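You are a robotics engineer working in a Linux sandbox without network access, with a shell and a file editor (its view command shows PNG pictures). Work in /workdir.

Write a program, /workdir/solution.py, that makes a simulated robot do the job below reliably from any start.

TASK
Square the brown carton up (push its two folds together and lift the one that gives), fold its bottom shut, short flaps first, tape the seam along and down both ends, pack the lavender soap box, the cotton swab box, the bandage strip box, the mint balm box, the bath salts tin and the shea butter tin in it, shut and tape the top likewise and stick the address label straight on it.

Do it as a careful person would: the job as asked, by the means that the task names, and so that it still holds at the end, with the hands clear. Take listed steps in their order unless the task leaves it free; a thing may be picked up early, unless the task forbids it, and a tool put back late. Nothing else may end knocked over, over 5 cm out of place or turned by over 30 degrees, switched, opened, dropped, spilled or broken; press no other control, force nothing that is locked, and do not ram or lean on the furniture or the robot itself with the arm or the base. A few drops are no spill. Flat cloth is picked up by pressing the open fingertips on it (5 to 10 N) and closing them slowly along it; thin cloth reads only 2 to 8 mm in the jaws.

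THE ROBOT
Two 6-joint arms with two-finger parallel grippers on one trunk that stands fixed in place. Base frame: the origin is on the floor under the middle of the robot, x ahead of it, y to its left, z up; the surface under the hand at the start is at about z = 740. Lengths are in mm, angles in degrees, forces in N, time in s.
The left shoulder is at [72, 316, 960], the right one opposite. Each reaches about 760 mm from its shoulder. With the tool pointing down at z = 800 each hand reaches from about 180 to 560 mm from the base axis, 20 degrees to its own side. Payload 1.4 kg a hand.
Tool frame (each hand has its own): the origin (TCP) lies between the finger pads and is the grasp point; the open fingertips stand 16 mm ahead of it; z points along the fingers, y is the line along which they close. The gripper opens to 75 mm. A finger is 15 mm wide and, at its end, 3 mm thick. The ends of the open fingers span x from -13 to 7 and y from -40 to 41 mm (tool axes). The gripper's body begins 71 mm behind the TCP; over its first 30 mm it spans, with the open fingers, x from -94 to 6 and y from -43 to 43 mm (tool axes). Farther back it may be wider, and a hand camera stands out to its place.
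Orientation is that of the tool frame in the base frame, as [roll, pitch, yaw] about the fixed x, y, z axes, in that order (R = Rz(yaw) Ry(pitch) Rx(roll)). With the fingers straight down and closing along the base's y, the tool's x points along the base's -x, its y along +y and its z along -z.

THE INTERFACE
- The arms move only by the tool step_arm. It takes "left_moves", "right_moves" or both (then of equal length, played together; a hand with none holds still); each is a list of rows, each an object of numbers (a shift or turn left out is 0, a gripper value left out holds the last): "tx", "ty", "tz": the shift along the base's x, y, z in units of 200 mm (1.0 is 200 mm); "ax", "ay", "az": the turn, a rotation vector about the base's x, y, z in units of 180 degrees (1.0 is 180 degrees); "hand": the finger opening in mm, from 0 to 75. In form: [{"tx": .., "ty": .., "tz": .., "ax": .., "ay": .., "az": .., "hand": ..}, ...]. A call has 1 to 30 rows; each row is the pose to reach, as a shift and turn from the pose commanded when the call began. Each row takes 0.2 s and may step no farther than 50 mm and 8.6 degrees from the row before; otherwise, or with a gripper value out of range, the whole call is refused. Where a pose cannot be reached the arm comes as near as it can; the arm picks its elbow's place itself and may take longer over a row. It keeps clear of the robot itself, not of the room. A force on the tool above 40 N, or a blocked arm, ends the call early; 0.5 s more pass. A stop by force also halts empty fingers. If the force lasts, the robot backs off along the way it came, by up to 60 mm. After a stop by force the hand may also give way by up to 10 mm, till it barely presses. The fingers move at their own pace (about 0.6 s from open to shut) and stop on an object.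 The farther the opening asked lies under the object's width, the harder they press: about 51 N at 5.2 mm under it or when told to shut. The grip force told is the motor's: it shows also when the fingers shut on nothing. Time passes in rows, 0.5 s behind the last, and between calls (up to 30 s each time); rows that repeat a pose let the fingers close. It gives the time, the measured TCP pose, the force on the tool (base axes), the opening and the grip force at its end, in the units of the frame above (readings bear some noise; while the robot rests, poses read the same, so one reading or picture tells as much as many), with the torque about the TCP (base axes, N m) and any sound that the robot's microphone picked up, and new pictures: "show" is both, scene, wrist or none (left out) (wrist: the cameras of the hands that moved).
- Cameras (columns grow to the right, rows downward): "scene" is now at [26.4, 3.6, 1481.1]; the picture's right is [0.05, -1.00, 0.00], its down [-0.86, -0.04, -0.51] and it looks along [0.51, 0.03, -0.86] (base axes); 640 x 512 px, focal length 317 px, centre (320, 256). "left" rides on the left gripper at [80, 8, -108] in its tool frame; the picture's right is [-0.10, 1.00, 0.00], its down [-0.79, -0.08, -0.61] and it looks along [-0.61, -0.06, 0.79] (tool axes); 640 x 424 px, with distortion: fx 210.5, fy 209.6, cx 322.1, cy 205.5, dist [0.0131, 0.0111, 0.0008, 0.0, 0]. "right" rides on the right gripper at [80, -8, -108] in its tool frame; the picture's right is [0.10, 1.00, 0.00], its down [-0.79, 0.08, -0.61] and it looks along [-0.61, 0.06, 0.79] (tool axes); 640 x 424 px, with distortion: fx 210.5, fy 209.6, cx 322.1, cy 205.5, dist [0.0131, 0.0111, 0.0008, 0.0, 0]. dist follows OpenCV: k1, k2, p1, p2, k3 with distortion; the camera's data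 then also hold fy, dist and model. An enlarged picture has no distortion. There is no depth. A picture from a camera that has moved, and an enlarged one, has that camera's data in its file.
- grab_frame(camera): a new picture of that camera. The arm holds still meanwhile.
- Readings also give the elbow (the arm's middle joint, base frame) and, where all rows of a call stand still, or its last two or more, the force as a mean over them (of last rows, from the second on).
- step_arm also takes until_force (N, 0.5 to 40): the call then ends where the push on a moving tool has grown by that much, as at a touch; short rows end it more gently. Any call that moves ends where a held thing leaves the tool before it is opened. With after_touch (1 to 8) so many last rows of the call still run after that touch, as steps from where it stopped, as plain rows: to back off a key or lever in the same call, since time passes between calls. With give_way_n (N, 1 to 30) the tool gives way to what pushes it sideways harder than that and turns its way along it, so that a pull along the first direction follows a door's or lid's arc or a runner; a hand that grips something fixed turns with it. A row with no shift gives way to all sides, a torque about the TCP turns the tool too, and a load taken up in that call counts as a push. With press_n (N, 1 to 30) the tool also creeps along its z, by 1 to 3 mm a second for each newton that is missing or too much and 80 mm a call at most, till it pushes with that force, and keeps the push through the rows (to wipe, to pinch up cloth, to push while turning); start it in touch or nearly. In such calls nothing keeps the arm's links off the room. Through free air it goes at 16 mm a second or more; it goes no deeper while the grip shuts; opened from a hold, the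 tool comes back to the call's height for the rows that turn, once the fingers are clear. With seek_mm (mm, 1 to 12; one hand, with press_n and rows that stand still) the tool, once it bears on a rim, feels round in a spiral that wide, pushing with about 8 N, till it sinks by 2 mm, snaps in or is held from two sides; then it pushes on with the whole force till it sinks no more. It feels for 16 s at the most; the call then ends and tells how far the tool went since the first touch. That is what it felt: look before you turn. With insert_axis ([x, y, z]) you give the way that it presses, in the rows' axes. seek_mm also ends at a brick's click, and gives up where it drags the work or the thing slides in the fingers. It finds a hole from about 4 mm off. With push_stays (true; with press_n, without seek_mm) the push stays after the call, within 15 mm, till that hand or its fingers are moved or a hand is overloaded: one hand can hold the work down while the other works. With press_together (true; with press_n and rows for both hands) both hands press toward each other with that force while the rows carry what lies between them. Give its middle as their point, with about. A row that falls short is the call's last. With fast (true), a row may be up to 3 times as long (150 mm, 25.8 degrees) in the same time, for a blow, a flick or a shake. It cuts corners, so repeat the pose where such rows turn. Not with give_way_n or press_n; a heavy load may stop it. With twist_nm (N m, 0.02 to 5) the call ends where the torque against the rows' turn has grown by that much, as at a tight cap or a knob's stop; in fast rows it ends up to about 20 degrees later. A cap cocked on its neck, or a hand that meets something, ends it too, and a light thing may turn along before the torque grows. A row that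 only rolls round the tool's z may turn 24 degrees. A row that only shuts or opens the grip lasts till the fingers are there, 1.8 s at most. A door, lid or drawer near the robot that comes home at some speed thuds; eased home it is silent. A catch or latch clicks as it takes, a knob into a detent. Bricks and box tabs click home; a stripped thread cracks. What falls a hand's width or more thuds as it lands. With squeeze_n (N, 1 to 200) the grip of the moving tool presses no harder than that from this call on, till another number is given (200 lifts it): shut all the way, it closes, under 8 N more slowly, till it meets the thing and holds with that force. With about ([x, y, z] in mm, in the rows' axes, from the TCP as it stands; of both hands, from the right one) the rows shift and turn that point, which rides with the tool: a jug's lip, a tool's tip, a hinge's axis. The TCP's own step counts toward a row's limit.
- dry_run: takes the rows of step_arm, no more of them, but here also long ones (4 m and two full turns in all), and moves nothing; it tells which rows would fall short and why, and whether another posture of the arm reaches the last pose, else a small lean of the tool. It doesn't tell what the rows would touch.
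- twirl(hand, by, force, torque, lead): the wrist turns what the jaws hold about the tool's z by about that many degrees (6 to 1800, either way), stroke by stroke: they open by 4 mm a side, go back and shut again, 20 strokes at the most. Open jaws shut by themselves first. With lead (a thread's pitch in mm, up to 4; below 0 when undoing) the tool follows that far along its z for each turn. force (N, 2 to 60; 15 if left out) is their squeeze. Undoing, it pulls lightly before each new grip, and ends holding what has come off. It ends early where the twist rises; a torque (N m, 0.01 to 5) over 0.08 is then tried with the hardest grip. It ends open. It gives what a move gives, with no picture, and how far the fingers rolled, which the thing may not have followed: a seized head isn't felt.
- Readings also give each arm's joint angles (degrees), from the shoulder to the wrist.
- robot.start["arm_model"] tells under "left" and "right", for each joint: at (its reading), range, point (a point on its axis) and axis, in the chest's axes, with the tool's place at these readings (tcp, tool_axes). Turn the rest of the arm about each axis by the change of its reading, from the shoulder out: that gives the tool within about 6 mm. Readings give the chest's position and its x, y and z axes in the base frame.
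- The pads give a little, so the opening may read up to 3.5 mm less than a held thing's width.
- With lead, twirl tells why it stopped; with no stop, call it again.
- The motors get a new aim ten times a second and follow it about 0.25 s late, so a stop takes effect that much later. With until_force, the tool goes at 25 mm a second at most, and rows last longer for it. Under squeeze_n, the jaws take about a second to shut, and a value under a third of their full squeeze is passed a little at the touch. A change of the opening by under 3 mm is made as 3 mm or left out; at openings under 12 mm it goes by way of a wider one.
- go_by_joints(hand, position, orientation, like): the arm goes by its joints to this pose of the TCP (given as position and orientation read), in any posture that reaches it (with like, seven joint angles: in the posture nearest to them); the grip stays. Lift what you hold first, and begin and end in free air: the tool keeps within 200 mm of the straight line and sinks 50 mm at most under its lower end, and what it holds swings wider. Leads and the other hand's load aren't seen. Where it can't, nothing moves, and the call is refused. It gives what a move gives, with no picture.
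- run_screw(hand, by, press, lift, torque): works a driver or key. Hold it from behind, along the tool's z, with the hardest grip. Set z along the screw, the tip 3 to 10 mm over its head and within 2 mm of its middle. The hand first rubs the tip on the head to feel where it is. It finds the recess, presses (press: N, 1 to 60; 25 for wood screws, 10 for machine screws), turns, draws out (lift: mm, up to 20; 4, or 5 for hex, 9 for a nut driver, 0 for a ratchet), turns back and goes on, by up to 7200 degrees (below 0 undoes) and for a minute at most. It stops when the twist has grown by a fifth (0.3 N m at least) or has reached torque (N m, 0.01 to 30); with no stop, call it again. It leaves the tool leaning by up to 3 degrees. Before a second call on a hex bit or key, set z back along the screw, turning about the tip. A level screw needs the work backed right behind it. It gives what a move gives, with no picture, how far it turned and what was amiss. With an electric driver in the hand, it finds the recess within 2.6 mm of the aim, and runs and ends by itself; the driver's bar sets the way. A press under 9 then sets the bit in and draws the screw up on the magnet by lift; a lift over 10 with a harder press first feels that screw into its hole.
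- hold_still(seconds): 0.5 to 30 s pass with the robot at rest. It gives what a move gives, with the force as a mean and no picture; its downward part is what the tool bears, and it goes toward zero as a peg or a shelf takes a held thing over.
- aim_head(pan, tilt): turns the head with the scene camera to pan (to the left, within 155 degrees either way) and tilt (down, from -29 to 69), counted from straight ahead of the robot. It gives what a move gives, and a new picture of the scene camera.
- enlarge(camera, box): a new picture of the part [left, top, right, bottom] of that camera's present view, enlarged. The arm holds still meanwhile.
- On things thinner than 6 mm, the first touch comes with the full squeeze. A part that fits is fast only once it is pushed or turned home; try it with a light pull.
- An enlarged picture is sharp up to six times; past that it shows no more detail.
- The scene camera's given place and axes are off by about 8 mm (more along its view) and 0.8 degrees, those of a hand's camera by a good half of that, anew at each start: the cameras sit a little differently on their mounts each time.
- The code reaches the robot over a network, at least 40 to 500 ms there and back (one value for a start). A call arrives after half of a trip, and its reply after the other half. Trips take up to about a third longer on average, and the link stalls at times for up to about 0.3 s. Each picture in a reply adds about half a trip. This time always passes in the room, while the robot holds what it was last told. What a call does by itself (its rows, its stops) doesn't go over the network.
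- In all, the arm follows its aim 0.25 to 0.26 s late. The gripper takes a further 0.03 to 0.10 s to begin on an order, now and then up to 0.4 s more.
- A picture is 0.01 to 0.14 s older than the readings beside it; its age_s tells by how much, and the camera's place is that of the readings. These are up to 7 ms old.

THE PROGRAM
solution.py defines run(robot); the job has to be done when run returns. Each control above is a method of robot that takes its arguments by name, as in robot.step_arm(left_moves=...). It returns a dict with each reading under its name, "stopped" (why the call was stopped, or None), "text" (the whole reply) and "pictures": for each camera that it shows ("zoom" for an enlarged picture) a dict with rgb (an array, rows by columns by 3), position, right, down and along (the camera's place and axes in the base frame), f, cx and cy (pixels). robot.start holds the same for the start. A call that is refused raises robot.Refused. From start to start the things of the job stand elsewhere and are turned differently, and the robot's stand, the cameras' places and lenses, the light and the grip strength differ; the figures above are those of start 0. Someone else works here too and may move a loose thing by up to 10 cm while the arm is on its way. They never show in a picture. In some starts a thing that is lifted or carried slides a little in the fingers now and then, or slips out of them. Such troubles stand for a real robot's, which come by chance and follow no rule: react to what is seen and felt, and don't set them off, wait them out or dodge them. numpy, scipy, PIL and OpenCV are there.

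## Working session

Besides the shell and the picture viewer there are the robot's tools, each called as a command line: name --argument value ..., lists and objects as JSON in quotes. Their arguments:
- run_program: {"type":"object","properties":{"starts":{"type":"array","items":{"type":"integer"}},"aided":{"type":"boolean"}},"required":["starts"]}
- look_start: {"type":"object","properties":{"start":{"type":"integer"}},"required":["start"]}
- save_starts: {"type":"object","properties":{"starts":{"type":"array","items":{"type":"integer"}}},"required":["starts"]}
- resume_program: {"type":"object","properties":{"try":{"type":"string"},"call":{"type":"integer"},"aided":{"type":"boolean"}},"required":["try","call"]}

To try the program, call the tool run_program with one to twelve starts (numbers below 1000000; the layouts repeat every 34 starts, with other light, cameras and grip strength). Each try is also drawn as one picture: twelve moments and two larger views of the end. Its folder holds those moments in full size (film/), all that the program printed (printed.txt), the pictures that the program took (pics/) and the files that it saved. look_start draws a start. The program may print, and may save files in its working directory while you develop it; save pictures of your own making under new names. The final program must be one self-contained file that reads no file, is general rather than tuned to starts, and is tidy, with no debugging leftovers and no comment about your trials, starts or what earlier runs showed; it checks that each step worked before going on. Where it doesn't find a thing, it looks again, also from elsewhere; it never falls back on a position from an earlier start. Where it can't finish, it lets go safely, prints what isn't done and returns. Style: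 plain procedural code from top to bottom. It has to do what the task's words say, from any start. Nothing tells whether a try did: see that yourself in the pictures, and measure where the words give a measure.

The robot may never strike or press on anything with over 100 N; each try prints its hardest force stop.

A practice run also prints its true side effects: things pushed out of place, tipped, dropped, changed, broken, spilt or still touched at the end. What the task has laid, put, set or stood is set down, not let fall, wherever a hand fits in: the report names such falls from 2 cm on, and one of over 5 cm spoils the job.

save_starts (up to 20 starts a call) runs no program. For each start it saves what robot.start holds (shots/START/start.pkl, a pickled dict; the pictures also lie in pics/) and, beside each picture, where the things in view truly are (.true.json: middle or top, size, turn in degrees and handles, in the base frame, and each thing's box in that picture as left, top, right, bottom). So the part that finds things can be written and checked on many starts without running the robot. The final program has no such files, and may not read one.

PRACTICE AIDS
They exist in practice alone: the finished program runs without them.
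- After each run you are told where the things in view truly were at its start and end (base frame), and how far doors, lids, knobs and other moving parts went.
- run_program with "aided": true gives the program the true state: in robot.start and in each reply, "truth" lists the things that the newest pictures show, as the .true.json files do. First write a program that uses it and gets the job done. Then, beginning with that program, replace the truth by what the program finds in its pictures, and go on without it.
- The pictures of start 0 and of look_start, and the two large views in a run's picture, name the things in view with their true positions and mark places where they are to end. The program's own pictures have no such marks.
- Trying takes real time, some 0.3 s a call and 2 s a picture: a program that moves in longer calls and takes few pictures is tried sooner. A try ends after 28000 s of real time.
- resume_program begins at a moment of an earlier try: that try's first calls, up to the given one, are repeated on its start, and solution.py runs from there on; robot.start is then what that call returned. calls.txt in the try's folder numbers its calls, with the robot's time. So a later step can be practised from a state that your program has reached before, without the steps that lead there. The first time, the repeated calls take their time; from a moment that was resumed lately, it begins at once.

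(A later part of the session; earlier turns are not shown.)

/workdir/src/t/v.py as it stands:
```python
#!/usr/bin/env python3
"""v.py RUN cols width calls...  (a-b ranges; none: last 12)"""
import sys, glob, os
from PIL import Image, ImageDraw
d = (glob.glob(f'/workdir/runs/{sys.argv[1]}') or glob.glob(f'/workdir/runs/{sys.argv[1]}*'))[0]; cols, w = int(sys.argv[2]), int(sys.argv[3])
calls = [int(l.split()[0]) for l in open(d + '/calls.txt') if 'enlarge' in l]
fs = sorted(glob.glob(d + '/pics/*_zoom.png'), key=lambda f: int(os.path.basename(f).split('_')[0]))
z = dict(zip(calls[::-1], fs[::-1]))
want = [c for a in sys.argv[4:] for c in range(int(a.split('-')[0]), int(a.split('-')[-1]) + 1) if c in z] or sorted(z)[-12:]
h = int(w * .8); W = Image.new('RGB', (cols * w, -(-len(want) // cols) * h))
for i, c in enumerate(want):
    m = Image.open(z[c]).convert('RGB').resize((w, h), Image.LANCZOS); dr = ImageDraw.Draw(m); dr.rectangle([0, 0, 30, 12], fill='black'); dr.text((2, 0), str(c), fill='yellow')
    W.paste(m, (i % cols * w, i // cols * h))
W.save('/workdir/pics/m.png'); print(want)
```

run_program --starts '[13,19,22,1,9,21,26,4]' --aided true

```text
start 13: the program ran to its end; ended at 1157 s after 534 calls; force stops 0; side effects: none; picture: runs/079_start13/film.png
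truly, at the start (base frame, mm): brown carton middle [370.0, -15.0, 742.0], turned -90.0 degrees; lavender soap box middle [489.0, 405.0, 763.0], turned -47.0 degrees; brown carton inside top [328.0, -15.0, 818.0], turned -90.0 degrees; cotton swab box middle [564.0, 325.0, 764.0], turned -47.0 degrees; bandage strip box middle [426.0, 348.0, 762.0], turned -47.0 degrees; mint balm box middle [501.0, 267.0, 766.0], turned -47.0 degrees; bath salts tin middle [368.0, 293.0, 773.0], turned -47.0 degrees; shea butter tin middle [443.0, 212.0, 766.0], turned -47.0 degrees; address label middle [430.0, -498.0, 824.0], turned -90.0 degrees; brown carton front bottom flap middle [284.0, -15.0, 742.0], turned to 0.0 degrees (shut 90.0, open 0.0); brown carton left bottom flap middle [288.0, 20.0, 748.0], turned to 0.0 degrees (shut 90.0, open 0.0); brown carton left wall middle [371.0, 20.0, 748.0], turned to 2.0 degrees (shut 90.0, open 0.0); brown carton back bottom flap middle [284.0, -165.0, 751.0], turned to 0.0 degrees (shut 90.0, open 0.0); brown carton back wall middle [370.0, -165.0, 751.0], turned to 178.0 degrees (shut 90.0, open 0.0); brown carton left top flap middle [453.0, 20.0, 748.0], turned to 0.0 degrees (shut 90.0, open 0.0); brown carton front top flap middle [457.0, -15.0, 742.0], turned to 0.0 degrees (shut 90.0, open 0.0)
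truly, at the end (base frame, mm): brown carton middle [491.0, -64.0, 790.0], turned -123.0 degrees; lavender soap box middle [427.0, -102.0, 761.0], turned -121.0 degrees; brown carton inside top [427.0, -22.0, 748.0], turned -123.0 degrees; cotton swab box middle [496.0, 5.0, 762.0], turned 59.0 degrees; bandage strip box middle [376.0, -72.0, 760.0], turned -122.0 degrees; bath salts tin middle [464.0, -53.0, 767.0], turned -171.0 degrees; shea butter tin middle [409.0, -18.0, 761.0], turned -169.0 degrees; address label middle [397.0, -5.0, 840.0], turned -31.0 degrees; label feeder middle [456.0, -498.0, 786.0], turned -90.0 degrees; packing work board middle [405.0, -435.0, 744.0], turned -90.0 degrees; red tape gun middle [398.0, -370.0, 778.0], turned -1.0 degrees; toiletries work board middle [460.0, 304.0, 744.0], turned -47.0 degrees
truly, parts that move: brown carton front bottom flap turns from 90 (shut) to 0 (open) degrees: 0 at the start, -0.6 to 90.3 on the way, 90 at the end; brown carton left bottom flap turns from 90 (shut) to 0 (open) degrees: 0 at the start, 0 to 108.1 on the way, 89.7 at the end; brown carton left wall turns from 90 (shut) to 0 (open) degrees: 2 at the start, 2 to 135 on the way, 88.4 at the end; brown carton back bottom flap turns from 90 (shut) to 0 (open) degrees: 0 at the start, -11 to 90.3 on the way, 90 at the end; brown carton back wall turns from 90 (shut) to 0 (open) degrees: 178 at the start, 45 to 178 on the way, 91.6 at the end; brown carton left top flap turns from 90 (shut) to 0 (open) degrees: 0 at the start, 0 to 106.6 on the way, 89.9 at the end; brown carton front top flap turns from 90 (shut) to 0 (open) degrees: 0 at the start, -9.5 to 90.3 on the way, 90.2 at the end; brown carton back top flap turns from 90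 (shut) to 0 (open) degrees: 0 at the start, -1 to 90.3 on the way, 90.2 at the end

start 19: the program ran to its end; ended at 1183 s after 538 calls; force stops 0; side effects: none; picture: runs/079_start19/film.png
truly, at the start (base frame, mm): brown carton middle [401.0, -7.0, 742.0], turned -97.0 degrees; lavender soap box middle [529.0, 397.0, 763.0], turned -59.0 degrees; brown carton inside top [359.0, -2.0, 818.0], turned -97.0 degrees; cotton swab box middle [586.0, 303.0, 764.0], turned -59.0 degrees; bandage strip box middle [456.0, 353.0, 762.0], turned -59.0 degrees; mint balm box middle [513.0, 259.0, 766.0], turned -59.0 degrees; bath salts tin middle [388.0, 312.0, 773.0], turned -59.0 degrees; shea butter tin middle [445.0, 218.0, 766.0], turned -59.0 degrees; address label middle [411.0, -474.0, 824.0], turned -93.0 degrees; brown carton front bottom flap middle [315.0, 3.0, 742.0], turned to 0.0 degrees (shut 90.0, open 0.0); brown carton left bottom flap middle [323.0, 37.0, 748.0], turned to 0.0 degrees (shut 90.0, open 0.0); brown carton back bottom flap middle [298.0, -146.0, 751.0], turned to 0.0 degrees (shut 90.0, open 0.0); brown carton left wall middle [405.0, 28.0, 748.0], turned to 2.0 degrees (shut 90.0, open 0.0); brown carton back wall middle [384.0, -156.0, 751.0], turned to 178.0 degrees (shut 90.0, open 0.0); brown carton left top flap middle [487.0, 18.0, 748.0], turned to 0.0 degrees (shut 90.0, open 0.0); brown carton front top flap middle [487.0, -17.0, 742.0], turned to 0.0 degrees (shut 90.0, open 0.0)
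truly, at the end (base frame, mm): brown carton middle [471.0, -62.0, 790.0], turned -121.0 degrees; lavender soap box middle [409.0, -102.0, 761.0], turned -122.0 degrees; brown carton inside top [405.0, -23.0, 748.0], turned -121.0 degrees; cotton swab box middle [475.0, 10.0, 762.0], turned 61.0 degrees; bandage strip box middle [356.0, -73.0, 760.0], turned -120.0 degrees; bath salts tin middle [443.0, -53.0, 767.0], turned -177.0 degrees; shea butter tin middle [389.0, -18.0, 761.0], turned -180.0 degrees; address label middle [378.0, -3.0, 840.0], turned -31.0 degrees; label feeder middle [437.0, -475.0, 786.0], turned -93.0 degrees; packing work board middle [390.0, -409.0, 744.0], turned -93.0 degrees; red tape gun middle [388.0, -345.0, 778.0], turned -5.0 degrees; toiletries work board middle [480.0, 304.0, 744.0], turned -59.0 degrees
truly, parts that move: brown carton front bottom flap turns from 90 (shut) to 0 (open) degrees: 0 at the start, -1.2 to 90.3 on the way, 90 at the end; brown carton left bottom flap turns from 90 (shut) to 0 (open) degrees: 0 at the start, 0 to 109 on the way, 89.7 at the end; brown carton back bottom flap turns from 90 (shut) to 0 (open) degrees: 0 at the start, -10.8 to 90.3 on the way, 90 at the end; brown carton left wall turns from 90 (shut) to 0 (open) degrees: 2 at the start, 2 to 135 on the way, 87.5 at the end; brown carton back wall turns from 90 (shut) to 0 (open) degrees: 178 at the start, 45 to 178 on the way, 92.5 at the end; brown carton left top flap turns from 90 (shut) to 0 (open) degrees: 0 at the start, 0 to 106.6 on the way, 89.9 at the end; brown carton front top flap turns from 90 (shut) to 0 (open) degrees: 0 at the start, -10.5 to 90.3 on the way, 90.2 at the end; brown carton back top flap turns from 90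 (shut) to 0 (open) degrees: 0 at the start, -0.8 to 90.3 on the way, 90.2 at the end

start 22: the program ran to its end; ended at 1158 s after 540 calls; force stops 0; side effects: none; picture: runs/079_start22/film.png
truly, at the start (base frame, mm): brown carton middle [387.0, 159.0, 742.0], turned -98.0 degrees; lavender soap box middle [392.0, 369.0, 763.0], turned 105.0 degrees; brown carton inside top [345.0, 165.0, 818.0], turned -98.0 degrees; cotton swab box middle [363.0, 475.0, 764.0], turned 105.0 degrees; bandage strip box middle [474.0, 391.0, 762.0], turned 105.0 degrees; mint balm box middle [445.0, 497.0, 766.0], turned 105.0 degrees; bath salts tin middle [551.0, 412.0, 773.0], turned 105.0 degrees; shea butter tin middle [523.0, 518.0, 766.0], turned 105.0 degrees; address label middle [414.0, -377.0, 824.0], turned -89.0 degrees; brown carton back bottom flap middle [281.0, 23.0, 751.0], turned to 0.0 degrees (shut 90.0, open 0.0); brown carton back wall middle [366.0, 11.0, 751.0], turned to 178.0 degrees (shut 90.0, open 0.0); brown carton back top flap middle [452.0, -1.0, 751.0], turned to 0.0 degrees (shut 90.0, open 0.0); brown carton front bottom flap middle [301.0, 171.0, 742.0], turned to 0.0 degrees (shut 90.0, open 0.0); brown carton left bottom flap middle [310.0, 205.0, 748.0], turned to 0.0 degrees (shut 90.0, open 0.0); brown carton left wall middle [392.0, 194.0, 748.0], turned to 2.0 degrees (shut 90.0, open 0.0); brown carton front top flap middle [472.0, 148.0, 742.0], turned to 0.0 degrees (shut 90.0, open 0.0)
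truly, at the end (base frame, mm): brown carton middle [476.0, -62.0, 790.0], turned -120.0 degrees; lavender soap box middle [412.0, -107.0, 761.0], turned -121.0 degrees; brown carton inside top [409.0, -23.0, 748.0], turned -120.0 degrees; cotton swab box middle [480.0, 11.0, 762.0], turned 61.0 degrees; bandage strip box middle [361.0, -74.0, 760.0], turned 60.0 degrees; mint balm box middle [428.0, 47.0, 764.0], turned 59.0 degrees; bath salts tin middle [451.0, -52.0, 767.0], turned -132.0 degrees; shea butter tin middle [395.0, -13.0, 760.0], turned 66.0 degrees; address label middle [385.0, -2.0, 840.0], turned -28.0 degrees; label feeder middle [440.0, -376.0, 786.0], turned -89.0 degrees; toiletries work board middle [464.0, 445.0, 744.0], turned 105.0 degrees; packing work board middle [389.0, -314.0, 744.0], turned -89.0 degrees; red tape gun middle [384.0, -250.0, 778.0], turned 0.0 degrees
truly, parts that move: brown carton back bottom flap turns from 90 (shut) to 0 (open) degrees: 0 at the start, -10.5 to 90.3 on the way, 90 at the end; brown carton back wall turns from 90 (shut) to 0 (open) degrees: 178 at the start, 45 to 178 on the way, 92.4 at the end; brown carton back top flap turns from 90 (shut) to 0 (open) degrees: 0 at the start, -0.2 to 90.3 on the way, 90.3 at the end; brown carton front bottom flap turns from 90 (shut) to 0 (open) degrees: 0 at the start, -0.9 to 90.3 on the way, 90 at the end; brown carton left bottom flap turns from 90 (shut) to 0 (open) degrees: 0 at the start, 0 to 106.9 on the way, 89.7 at the end; brown carton left wall turns from 90 (shut) to 0 (open) degrees: 2 at the start, 2 to 135 on the way, 87.6 at the end; brown carton front top flap turns from 90 (shut) to 0 (open) degrees: 0 at the start, -10.4 to 90.3 on the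 way, 90.2 at the end; brown carton left top flap turns from 90 (shut) to 0 (open) degrees: 0 at the start, 0 to 107.1 on the way, 89.9 at the end

start 1: the program ran to its end; ended at 583 s after 256 calls; force stops 1, the hardest at 40 N; side effects: none; picture: runs/079_start1/film.png
truly, at the start (base frame, mm): brown carton middle [471.0, 85.0, 742.0], turned -90.0 degrees; lavender soap box middle [694.0, 523.0, 763.0], turned -75.0 degrees; brown carton inside top [428.0, 85.0, 818.0], turned -90.0 degrees; cotton swab box middle [724.0, 417.0, 764.0], turned -75.0 degrees; bandage strip box middle [612.0, 500.0, 762.0], turned -75.0 degrees; mint balm box middle [642.0, 394.0, 766.0], turned -75.0 degrees; bath salts tin middle [535.0, 479.0, 773.0], turned -75.0 degrees; shea butter tin middle [564.0, 373.0, 766.0], turned -75.0 degrees; address label middle [530.0, -398.0, 824.0], turned -90.0 degrees; brown carton back bottom flap middle [384.0, -65.0, 751.0], turned to 0.0 degrees (shut 90.0, open 0.0); brown carton front bottom flap middle [384.0, 85.0, 742.0], turned to 0.0 degrees (shut 90.0, open 0.0); brown carton left bottom flap middle [388.0, 120.0, 748.0], turned to 0.0 degrees (shut 90.0, open 0.0); brown carton back wall middle [470.0, -65.0, 751.0], turned to 178.0 degrees (shut 90.0, open 0.0); brown carton left wall middle [471.0, 120.0, 748.0], turned to 2.0 degrees (shut 90.0, open 0.0); brown carton back top flap middle [557.0, -65.0, 751.0], turned to 0.0 degrees (shut 90.0, open 0.0); brown carton front top flap middle [557.0, 85.0, 742.0], turned to 0.0 degrees (shut 90.0, open 0.0)
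truly, at the end (base frame, mm): brown carton middle [478.0, 18.0, 780.0], turned -119.0 degrees; lavender soap box middle [694.0, 523.0, 763.0], turned -75.0 degrees; brown carton inside top [402.0, 60.0, 794.0], turned -119.0 degrees; cotton swab box middle [724.0, 417.0, 764.0], turned -75.0 degrees; bandage strip box middle [612.0, 500.0, 762.0], turned -75.0 degrees; mint balm box middle [642.0, 394.0, 766.0], turned -75.0 degrees; bath salts tin middle [535.0, 479.0, 773.0], turned -75.0 degrees; shea butter tin middle [564.0, 373.0, 766.0], turned -75.0 degrees; address label middle [530.0, -398.0, 824.0], turned -90.0 degrees; red tape gun middle [348.0, -340.0, 778.0], turned -73.0 degrees; label feeder middle [556.0, -398.0, 786.0], turned -90.0 degrees; packing work board middle [505.0, -335.0, 744.0], turned -90.0 degrees
truly, parts that move: brown carton back bottom flap turns from 90 (shut) to 0 (open) degrees: 0 at the start, -10.3 to 90.4 on the way, 52.9 at the end; brown carton front bottom flap turns from 90 (shut) to 0 (open) degrees: 0 at the start, -1.2 to 90.3 on the way, 63.3 at the end; brown carton left bottom flap turns from 90 (shut) to 0 (open) degrees: 0 at the start, 0 to 109.6 on the way, 87.9 at the end; brown carton back wall turns from 90 (shut) to 0 (open) degrees: 178 at the start, 45 to 178 on the way, 90.3 at the end; brown carton left wall turns from 90 (shut) to 0 (open) degrees: 2 at the start, 2 to 135 on the way, 89.7 at the end; brown carton back top flap turns from 90 (shut) to 0 (open) degrees: 0 at the start, -0.3 to 1.9 on the way, 1.1 at the end; brown carton front top flap turns from 90 (shut) to 0 (open) degrees: 0 at the start, -10.3 to 8 on the way, 1.5 at the end; brown carton left top flap turns from 90 (shut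) to 0 (open) degrees: 0 at the start, 0 to 2.8 on the way, 1.3 at the end
Stopped at standing upright: the carton is not to be seen. Not done: standing upright, packing, carrying, creasing, folding, turning, fetching the gun, taping, returning, labelling.

start 9: the program ran to its end; ended at 601 s after 276 calls; force stops 0; side effects: none; picture: runs/079_start9/film.png
truly, at the start (base frame, mm): lavender soap box middle [557.0, 363.0, 763.0], turned 73.0 degrees; brown carton inside top [474.0, 113.0, 818.0], turned -104.0 degrees; cotton swab box middle [590.0, 468.0, 764.0], turned 73.0 degrees; bandage strip box middle [638.0, 338.0, 762.0], turned 73.0 degrees; mint balm box middle [671.0, 443.0, 766.0], turned 73.0 degrees; bath salts tin middle [714.0, 314.0, 773.0], turned 73.0 degrees; shea butter tin middle [747.0, 419.0, 766.0], turned 73.0 degrees; address label middle [568.0, -371.0, 824.0], turned -88.0 degrees; brown carton back bottom flap middle [394.0, -22.0, 751.0], turned to 0.0 degrees (shut 90.0, open 0.0); brown carton right bottom flap middle [389.0, -57.0, 744.0], turned to -0.0 degrees (shut 90.0, open 0.0); brown carton front bottom flap middle [431.0, 124.0, 742.0], turned to 0.0 degrees (shut 90.0, open 0.0); brown carton back wall middle [477.0, -43.0, 751.0], turned to 178.0 degrees (shut 90.0, open 0.0); brown carton left bottom flap middle [443.0, 157.0, 748.0], turned to 0.0 degrees (shut 90.0, open 0.0); brown carton left wall middle [523.0, 136.0, 748.0], turned to 2.0 degrees (shut 90.0, open 0.0); brown carton back top flap middle [561.0, -64.0, 751.0], turned to 0.0 degrees (shut 90.0, open 0.0); brown carton front top flap middle [598.0, 81.0, 742.0], turned to 0.0 degrees (shut 90.0, open 0.0)
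truly, at the end (base frame, mm): brown carton middle [418.0, -81.0, 864.0], turned -39.0 degrees; lavender soap box middle [557.0, 363.0, 763.0], turned 73.0 degrees; brown carton inside top [466.0, -21.0, 906.0], turned -39.0 degrees; cotton swab box middle [590.0, 468.0, 764.0], turned 73.0 degrees; bandage strip box middle [638.0, 338.0, 762.0], turned 73.0 degrees; mint balm box middle [671.0, 443.0, 766.0], turned 73.0 degrees; bath salts tin middle [714.0, 314.0, 773.0], turned 73.0 degrees; shea butter tin middle [747.0, 419.0, 766.0], turned 73.0 degrees; address label middle [568.0, -371.0, 824.0], turned -88.0 degrees
truly, parts that move: brown carton back bottom flap turns from 90 (shut) to 0 (open) degrees: 0 at the start, -10 to 90.3 on the way, 71.5 at the end; brown carton right bottom flap turns from 90 (shut) to 0 (open) degrees: -0 at the start, -0 to 112.2 on the way, 89.2 at the end; brown carton front bottom flap turns from 90 (shut) to 0 (open) degrees: 0 at the start, -0.7 to 90.3 on the way, 76.5 at the end; brown carton back wall turns from 90 (shut) to 0 (open) degrees: 178 at the start, 45 to 178 on the way, 92.6 at the end; brown carton left bottom flap turns from 90 (shut) to 0 (open) degrees: 0 at the start, 0 to 108.7 on the way, 89.3 at the end; brown carton left wall turns from 90 (shut) to 0 (open) degrees: 2 at the start, 2 to 135 on the way, 87.4 at the end; brown carton back top flap turns from 90 (shut) to 0 (open) degrees: 0 at the start, 0 to 0.2 on the way, 0.2 at the end; brown carton front top flap turns from 90 (shut) to 0 (open) degrees: 0 at the start, 0 to 2.9 on the way, 2.9 at the end
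Stopped at returning: the tape gun is not to be seen. Not done: returning, tipping, standing upright, packing, carrying, creasing, folding, turning, fetching the gun, taping, returning, labelling.

start 21: the program ran to its end; ended at 1335 s after 539 calls; force stops 0; side effects: none; picture: runs/079_start21/film.png
truly, at the start (base frame, mm): lavender soap box middle [581.0, 439.0, 763.0], turned -121.0 degrees; brown carton inside top [406.0, 147.0, 819.0], turned -97.0 degrees; cotton swab box middle [524.0, 345.0, 764.0], turned -121.0 degrees; bandage strip box middle [508.0, 483.0, 762.0], turned -121.0 degrees; mint balm box middle [451.0, 389.0, 766.0], turned -121.0 degrees; bath salts tin middle [439.0, 525.0, 773.0], turned -121.0 degrees; shea butter tin middle [383.0, 430.0, 766.0], turned -121.0 degrees; address label middle [515.0, -330.0, 824.0], turned -86.0 degrees; brown carton back bottom flap middle [344.0, 4.0, 751.0], turned to 0.0 degrees (shut 90.0, open 0.0); brown carton back wall middle [429.0, -7.0, 751.0], turned to 178.0 degrees (shut 90.0, open 0.0); brown carton front bottom flap middle [362.0, 152.0, 742.0], turned to -0.0 degrees (shut 90.0, open 0.0); brown carton left bottom flap middle [370.0, 187.0, 748.0], turned to 0.0 degrees (shut 90.0, open 0.0); toiletries work board middle [475.0, 439.0, 744.0], turned -121.0 degrees; brown carton back top flap middle [515.0, -18.0, 751.0], turned to 0.0 degrees (shut 90.0, open 0.0); brown carton left wall middle [452.0, 177.0, 748.0], turned to 2.0 degrees (shut 90.0, open 0.0); brown carton front top flap middle [533.0, 131.0, 742.0], turned to -0.0 degrees (shut 90.0, open 0.0)
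truly, at the end (base frame, mm): brown carton middle [526.0, -27.0, 790.0], turned -118.0 degrees; lavender soap box middle [463.0, -76.0, 761.0], turned 65.0 degrees; brown carton inside top [458.0, 9.0, 748.0], turned -118.0 degrees; cotton swab box middle [404.0, -43.0, 776.0], turned 67.0 degrees; bandage strip box middle [531.0, 43.0, 760.0], turned -118.0 degrees; mint balm box middle [475.0, 80.0, 764.0], turned -118.0 degrees; bath salts tin middle [497.0, -25.0, 767.0], turned 118.0 degrees; shea butter tin middle [437.0, 11.0, 760.0], turned 119.0 degrees; address label middle [427.0, 25.0, 840.0], turned -28.0 degrees; toiletries work board middle [475.0, 441.0, 744.0], turned -121.0 degrees
truly, parts that move: brown carton back bottom flap turns from 90 (shut) to 0 (open) degrees: 0 at the start, -9.4 to 90.3 on the way, 90 at the end; brown carton back wall turns from 90 (shut) to 0 (open) degrees: 178 at the start, 45 to 178 on the way, 92.4 at the end; brown carton front bottom flap turns from 90 (shut) to 0 (open) degrees: -0 at the start, -1.1 to 90.3 on the way, 90 at the end; brown carton left bottom flap turns from 90 (shut) to 0 (open) degrees: 0 at the start, 0 to 107.2 on the way, 89.7 at the end; brown carton back top flap turns from 90 (shut) to 0 (open) degrees: 0 at the start, -1.1 to 90.3 on the way, 90.2 at the end; brown carton left wall turns from 90 (shut) to 0 (open) degrees: 2 at the start, 2 to 135 on the way, 87.6 at the end; brown carton front top flap turns from 90 (shut) to 0 (open) degrees: -0 at the start, -10 to 90.3 on the way, 90.1 at the end; brown carton left top flap turns from 90 (shut) to 0 (open) degrees: 0 at the start, 0 to 106.6 on the way, 89.9 at the end

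start 26: the program ran to its end; ended at 784 s after 357 calls; force stops 2, the hardest at 46 N; side effects: none; picture: runs/079_start26/film.png
truly, at the start (base frame, mm): lavender soap box middle [746.0, 421.0, 763.0], turned -146.0 degrees; brown carton inside top [442.0, 150.0, 818.0], turned -85.0 degrees; cotton swab box middle [655.0, 359.0, 764.0], turned -146.0 degrees; bandage strip box middle [699.0, 491.0, 762.0], turned -146.0 degrees; mint balm box middle [607.0, 430.0, 766.0], turned -146.0 degrees; bath salts tin middle [654.0, 558.0, 773.0], turned -146.0 degrees; shea butter tin middle [563.0, 496.0, 766.0], turned -146.0 degrees; address label middle [566.0, -317.0, 824.0], turned -86.0 degrees; brown carton back bottom flap middle [409.0, -3.0, 751.0], turned to 0.0 degrees (shut 90.0, open 0.0); brown carton front bottom flap middle [398.0, 146.0, 742.0], turned to 0.0 degrees (shut 90.0, open 0.0); brown carton left bottom flap middle [399.0, 181.0, 748.0], turned to 0.0 degrees (shut 90.0, open 0.0); brown carton back wall middle [495.0, 4.0, 751.0], turned to 178.0 degrees (shut 90.0, open 0.0); brown carton left wall middle [481.0, 188.0, 748.0], turned to 2.0 degrees (shut 90.0, open 0.0); brown carton back top flap middle [582.0, 10.0, 751.0], turned to 0.0 degrees (shut 90.0, open 0.0); red tape gun middle [529.0, -193.0, 778.0], turned 4.0 degrees; brown carton front top flap middle [570.0, 160.0, 742.0], turned to 0.0 degrees (shut 90.0, open 0.0)
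truly, at the end (base frame, mm): brown carton middle [514.0, 103.0, 790.0], turned -115.0 degrees; lavender soap box middle [695.0, 385.0, 786.0], turned -158.0 degrees; brown carton inside top [445.0, 136.0, 748.0], turned -115.0 degrees; cotton swab box middle [454.0, 51.0, 762.0], turned 68.0 degrees; bandage strip box middle [396.0, 77.0, 760.0], turned 66.0 degrees; mint balm box middle [515.0, 180.0, 764.0], turned -112.0 degrees; bath salts tin middle [654.0, 558.0, 773.0], turned -146.0 degrees; shea butter tin middle [650.0, 471.0, 766.0], turned -144.0 degrees; address label middle [569.0, -335.0, 824.0], turned -86.0 degrees; red tape gun middle [436.0, -273.0, 778.0], turned -85.0 degrees; brown carton back top flap middle [373.0, 162.0, 876.0], turned to 0.6 degrees (shut 90.0, open 0.0); brown carton left top flap middle [490.0, 234.0, 872.0], turned to 1.2 degrees (shut 90.0, open 0.0)
truly, parts that move: brown carton back bottom flap turns from 90 (shut) to 0 (open) degrees: 0 at the start, -10.2 to 90.3 on the way, 90.2 at the end; brown carton front bottom flap turns from 90 (shut) to 0 (open) degrees: 0 at the start, -1.5 to 90.3 on the way, 90.1 at the end; brown carton left bottom flap turns from 90 (shut) to 0 (open) degrees: 0 at the start, -0.2 to 108.8 on the way, 89.9 at the end; brown carton back wall turns from 90 (shut) to 0 (open) degrees: 178 at the start, 45 to 178 on the way, 92.6 at the end; brown carton left wall turns from 90 (shut) to 0 (open) degrees: 2 at the start, 2 to 135 on the way, 87.4 at the end; brown carton back top flap turns from 90 (shut) to 0 (open) degrees: 0 at the start, -1.1 to 1.3 on the way, 0.6 at the end; brown carton front top flap turns from 90 (shut) to 0 (open) degrees: 0 at the start, -11.4 to 4.8 on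 the way, 0.7 at the end; brown carton left top flap turns from 90 (shut) to 0 (open) degrees: 0 at the start, -0.7 to 3.9 on the way, 1.2 at the end
Stopped at packing: the lavender soap box is not to be seen. Not done: packing, carrying, creasing, folding, turning, fetching the gun, taping, returning, labelling.

start 4: the program ran to its end; ended at 1352 s after 589 calls; force stops 0; side effects: none; picture: runs/079_start4/film.png
truly, at the start (base frame, mm): brown carton middle [409.0, 44.0, 742.0], turned -67.0 degrees; lavender soap box middle [583.0, 429.0, 763.0], turned -71.0 degrees; brown carton inside top [371.0, 28.0, 818.0], turned -67.0 degrees; cotton swab box middle [620.0, 325.0, 764.0], turned -71.0 degrees; bandage strip box middle [503.0, 400.0, 762.0], turned -71.0 degrees; mint balm box middle [540.0, 297.0, 766.0], turned -71.0 degrees; bath salts tin middle [428.0, 374.0, 773.0], turned -71.0 degrees; shea butter tin middle [464.0, 270.0, 766.0], turned -71.0 degrees; address label middle [530.0, -498.0, 824.0], turned -90.0 degrees; brown carton left bottom flap middle [320.0, 44.0, 748.0], turned to 0.0 degrees (shut 90.0, open 0.0); brown carton front bottom flap middle [330.0, 10.0, 742.0], turned to 0.0 degrees (shut 90.0, open 0.0); brown carton back bottom flap middle [388.0, -128.0, 751.0], turned to 0.0 degrees (shut 90.0, open 0.0); brown carton left wall middle [396.0, 76.0, 748.0], turned to 2.0 degrees (shut 90.0, open 0.0); brown carton back wall middle [468.0, -94.0, 751.0], turned to 178.0 degrees (shut 90.0, open 0.0); brown carton left top flap middle [472.0, 109.0, 748.0], turned to 0.0 degrees (shut 90.0, open 0.0); brown carton front top flap middle [489.0, 78.0, 742.0], turned to 0.0 degrees (shut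 90.0, open 0.0)
truly, at the end (base frame, mm): brown carton middle [549.0, -58.0, 790.0], turned -118.0 degrees; lavender soap box middle [484.0, -98.0, 761.0], turned -119.0 degrees; brown carton inside top [481.0, -22.0, 748.0], turned -118.0 degrees; cotton swab box middle [550.0, 14.0, 762.0], turned 63.0 degrees; bandage strip box middle [429.0, -74.0, 760.0], turned -118.0 degrees; mint balm box middle [495.0, 44.0, 764.0], turned 61.0 degrees; bath salts tin middle [521.0, -49.0, 767.0], turned 170.0 degrees; address label middle [452.0, -2.0, 840.0], turned -27.0 degrees; packing work board middle [505.0, -435.0, 744.0], turned -90.0 degrees; label feeder middle [556.0, -498.0, 786.0], turned -90.0 degrees; red tape gun middle [502.0, -370.0, 778.0], turned -1.0 degrees; toiletries work board middle [517.0, 347.0, 744.0], turned -71.0 degrees
truly, parts that move: brown carton left bottom flap turns from 90 (shut) to 0 (open) degrees: 0 at the start, 0 to 108.7 on the way, 89.7 at the end; brown carton front bottom flap turns from 90 (shut) to 0 (open) degrees: 0 at the start, 0 to 90.3 on the way, 90 at the end; brown carton back bottom flap turns from 90 (shut) to 0 (open) degrees: 0 at the start, -10.6 to 90.3 on the way, 90 at the end; brown carton left wall turns from 90 (shut) to 0 (open) degrees: 2 at the start, 2 to 135 on the way, 87.6 at the end; brown carton back wall turns from 90 (shut) to 0 (open) degrees: 178 at the start, 45 to 178 on the way, 92.4 at the end; brown carton left top flap turns from 90 (shut) to 0 (open) degrees: 0 at the start, 0 to 109 on the way, 89.9 at the end; brown carton front top flap turns from 90 (shut) to 0 (open) degrees: 0 at the start, -9.9 to 90.3 on the way, 90.2 at the end; brown carton back top flap turns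 from 90 (shut) to 0 (open) degrees: 0 at the start, -1.2 to 90.3 on the way, 90.3 at the end
```

```bash
cd /workdir; sed -n '/stage 7/,/stage 10/p' runs/079_start1/log.txt | cut -c1-190; echo; sed -n '/stage 7/,$p' runs/079_start9/log.txt | cut -c1-190
```

```text
#148 == stage 7 fetching the gun t=312
#150   handle 1.00 0.00
#160   saw red tape gun [397.8 -346.5] -89.0 score 0.71 1.00 err [-3.2 -2.5] 1.0
#162   handle 1.00 0.00
#164   !! stopped in row 1 (right hand): the force on the tool passed its limit at 40 N (the readings are from after the stop); the commanded pose is now the me 
#166   !! stopped in row 6 (right hand): the held thing left the tool; the commanded pose is now the measured one 
#167 == stage 8 taping t=350
#171 holding  | l p[400 24 925] e[22 -17 21] a[-5 -6 -0] F[-3 1 22] g57
#172 holding c[420 -85 864] y-38.0 t90 lbf=90 lw=88 fbf=90 bbf=90 ltf=1
#174    roller [150 -56 0] [162.1 8.7 -39.7] [-8.5 -6.1 -11.4]
#175    roller [140 -56 0] [144.4 3.7 -54] [-11.5 -8.6 -12.8]
#176    roller [122 -56 0 4] [84.8 -6.9 -60.3] [-11.5 -3.8 -12.8]
#177    roller [84.8 -56 0 7] [16.4 -11.1 -62.3] [-11.5 3.9 -12.8]
#178 wall c[420 -85 864] y-38.0 t90 lbf=90 lw=88 fbf=90 bbf=90 rbf=90 ltf=1
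#178 None
#179    roller [16.4 -15 0 7 -2] [-48.3 6.8 -9] [-11.5 -0.9 -12.8]
#180    roller [13.4 -6 0 2.5 -2] [-11.9 13.3 3.6] [-11.5 -10.2 -12.8]
#181    roller [-11.9 0.6 0 2 8] [-41.3 -25.2 -27.6] [-11.5 7.5 -12.8]
#182   !! right hand out of reach, approached as far as the arm can 
#182    roller [-47.3 -27.6 0 2 9] [-57.8 -21.4 -43] [-11.5 15 -12.8]
#183 top c[420 -85 864] y-38.0 t90 lbf=90 lw=88 fbf=90 bbf=90 ltf=1 rbf=90
#184   !! right hand out of reach, approached as far as the arm can 
#184    roller [-53.6 -43 0 2 9] [-58.1 -21.4 -44.1] [-8.4 15 -12.8]
#185   !! right hand out of reach, approached as far as the arm can 
#185    roller [-97.6 -43 5 2 9] [-58.1 -21.4 -44.1] [-15 15 -12.8]
#190 aside  | l p[475 58 918] e[24 -32 42] a[-11 -9 -4] F[1 -0 23] g0 | r p[454 -19 1054] e[0 1 3] a[1 -0 0] F[-0 -1 0] g21
#191 aside c[448 -54 864] y-55.0 t90 lbf=90 lw=88 bbf=90 fbf=53 ltf=1 btf=2
#192    roller [-60 -43 40 2 9] [-103.4 -0.9 -90] [15 15 -12.8]
#193    roller [-85 -90 54 2 9] [-98.6 6.3 -138.7] [15 10.6 -12.8]
#194    roller [-151.8 -138.7 54 2 8] [-162.7 11.1 -176.4] [15 2.8 -12.8]
#195    roller [-157.8 -138.7 54 1 6] [-159.3 4.5 -166.9] [15 -0.4 -12.8]
#196    roller [-179.8 -162.7 54 0 1] [-164.8 2.9 -163.7] [15 -2.4 -12.1]
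#198    roller [-177.8 -162.7 54 -4 1] [-137.4 -12.4 -155.6] [15 6.2 -15]
#199    roller [-137.4 -162.7 54 -7 1] [-78.8 -16.8 -150.5] [15 15 -15]
#200 last wall c[448 -54 864] y-55.0 t90 lbf=90 lw=88 bbf=90 fbf=53 ltf=1 btf=2
#201   !! right hand out of reach, approached as far as the arm can 
#201    roller [-137.4 -208.7 52 -7 2] [-79.4 -13.1 -163.3] [15 15 -15]
#202    roller [-137.4 -208.7 44 -5 0] [-81.5 -4.1 -193.9] [15 15 -15]
#203    roller [-137.4 -208.7 37 -5 0] [-78.6 -1 -196.3] [15 15 -15]
#204    roller [-137.4 -208.7 30 -5 0] [-75.9 4.7 -197] [15 11.7 -15]
#205    roller [-137.4 -208.7 23 -5 0] [-75.2 7.2 -197.9] [15 6.7 -15]
#210 == stage 9 returning t=437
#217   saw red tape gun [353.4 -338.5] -86.5 score 0.65 0.00 err [5.4 1.5] -13.5
#218   saw red tape gun [345.4 -342.5] -72.4 score 0.75 1.00 err [-2.6 -2.5] 0.6
#219 == stage 10 tipping t=460

#198 == stage 7 fetching the gun t=413
#200   handle 1.00 0.00
#210   saw red tape gun [436.3 -326.4] -86.4 score 0.71 1.00 err [-0.7 -3.4] 1.6
#212   handle 1.00 0.00
#217 == stage 8 taping t=455
#221 holding  | l p[400 25 924] e[21 -17 21] a[-5 -6 0] F[-3 2 22] g58
#222 holding c[419 -84 864] y-38.0 t90 lbf=90 lw=87 fbf=90 bbf=90 ltf=1
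#224    roller [150 -56 0] [147.4 -3.2 -56.4] [1.8 2.3 0.3]
#225    roller [140 -56 0] [138.7 -1.3 -59] [2.8 3.2 2.4]
#226    roller [122 -56 0 4] [122.1 1.5 -57.6] [2.8 2.2 2.4]
#227    roller [122.1 -56 0 7] [117.7 0.8 -57] [2.8 1.6 2.4]
#228 wall c[419 -84 864] y-38.0 t90 lbf=90 lw=87 fbf=90 bbf=90 ltf=1
#228 [633 -106 1002] y59.0 t92
#229    roller [117.7 -15 0 7 -2] [114.8 3.8 -13] [2.8 -1.1 2.4]
#230    roller [114.7 -6 0 2.5 -2] [113.8 3.2 2.6] [2.8 -3.4 2.4]
#231    roller [114.7 -1 0 2.5 -2] [101.4 -0.9 7.9] [2.8 -2.7 2.4]
#232    roller [101.4 4.9 0 2 8] [89.7 -5.6 5.1] [2.8 1.2 2.4]
#233    roller [83.7 5.1 0 2 9] [73.7 -1.6 4.1] [2.8 2.3 2.4]
#234 top c[419 -84 864] y-38.0 t90 lbf=90 lw=87 fbf=90 bbf=90 ltf=1
#235    roller [47.7 4.1 0 2 9] [39.3 -0 3.7] [8.6 2.3 2.4]
#236    roller [3.7 4.1 5 2 9] [-1.7 0.2 3.1] [12.4 2.1 2.4]
#241 aside  | l p[476 58 918] e[25 -32 41] a[-11 -9 -4] F[0 -0 22] g0 | r p[490 -37 1101] e[5 1 21] a[2 -4 -0] F[2 0 4] g22
#242 aside c[420 -78 864] y-39.0 t90 bbf=90 lbf=90 lw=87 fbf=53 rbf=90
#243   !! stopped in row 20 (right hand): the held thing left the tool; the commanded pose is now the measured one 
#243    roller [-60 4.1 40 2 9] [-64.5 -17 -29] [15 14 2.4]
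#244    roller [-85 -29 54 2 9] [-99.1 3.1 -66.4] [15 11.9 2.4]
#245    roller [-101.2 -66.4 54 2 8] [-113.4 7.1 -93.9] [15 6.9 2.4]
#246    roller [-107.2 -66.4 54 1 6] [-108.4 6.1 -82.6] [15 2.6 2.4]
#247    roller [-129.2 -90.4 54 0 1] [-115.4 12 -73.7] [15 -5.8 -9.4]
#249    roller [-127.2 -90.4 54 -4 1] [-90.4 -9.4 -79.6] [15 0.8 -15]
#250    roller [-90.4 -90.4 54 -7 1] [-35.2 -15.5 -77.9] [15 11.6 -15]
#251 last wall c[417 -81 864] y-39.0 t90 bbf=80 lbf=90 lw=87 fbf=83 rbf=89
#252    roller [-90.4 -136.4 52 -7 2] [-33.8 -8.5 -126.9] [15 15 -15]
#253    roller [-90.4 -136.4 44 -5 0] [-38.2 13.3 -119.7] [15 5.7 -15]
#254    roller [-90.4 -136.4 37 -5 0] [-34.8 7.9 -118.2] [15 0.1 -15]
#255    roller [-90.4 -136.4 30 -5 0] [-34.2 9.2 -118.6] [15 -6.3 -15]
#256    roller [-90.4 -136.4 23 -5 0] [-30.7 5.3 -120.6] [15 -10 -15]
#261 == stage 9 returning t=549
#268   saw red tape gun [511 -343.3] -77.0 score 0.28 0.00
#269   saw red tape gun [538.5 -363.5] -69.1 score 0.44 0.00
#271   saw red tape gun [315.3 -201.4] -96.3 score 0.45 0.00
#274   saw red tape gun [314.6 -198.4] -96.7 score 0.47 0.00
#276 END c[418 -81 864] y-39.0 t90 
#276 END [568 -371 824] y-88.0 t0 None
```

```bash
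cd /workdir/src; python3 t/v.py 079_start9 3 600 228 234 242 251 269 271; cp ../pics/m.png ../pics/m1.png; sed -n 160,168p ../runs/079_start1/calls.txt | cut -c1-220; sed -n 240,245p ../runs/079_start9/calls.txt | cut -c1-200;  grep -c . ../runs/079_start9/printed.txt; grep -h '!!' ../runs/079_start*/log.txt | cut -d' ' -f2- | cut -c1-90 | sed 's/row [0-9]*/row/' | sort | uniq -c
```

```text
[228, 234, 242, 251, 269, 271]
160 337.4 s enlarge
161 342.0 s step_arm
162 342.1 s enlarge
163 344.1 s step_arm
164 345.1 s step_arm
165 347.0 s step_arm
166 348.7 s step_arm
167 349.9 s hold_still
168 354.2 s step_arm
240 500.7 s step_arm
241 501.9 s step_arm
242 502.1 s enlarge
243 507.3 s step_arm
244 511.1 s step_arm
245 513.1 s step_arm
1
     96   !!  rip
      2   !!  rip, rip
      2   !!  rip, rip, rip
      9   !!  rip, rip, rip, rip
      5   !!  rip, snap, rip
     11   !!  snap
      6   !!  snap, rip
      4   !! right hand out of reach, approached as far as the arm can 
      1   !! stopped in row (left hand): the force on the tool passed its limit at 41 N (the re
      1   !! stopped in row (left hand): the force on the tool passed its limit at 46 N (the re
      1   !! stopped in row (right hand): the force on the tool passed its limit at 40 N (the re
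      1   !! stopped in row (right hand): the held thing left the tool; the commanded pose is n
      1   !! stopped in row (right hand): the held thing left the tool; the commanded pose is no
```

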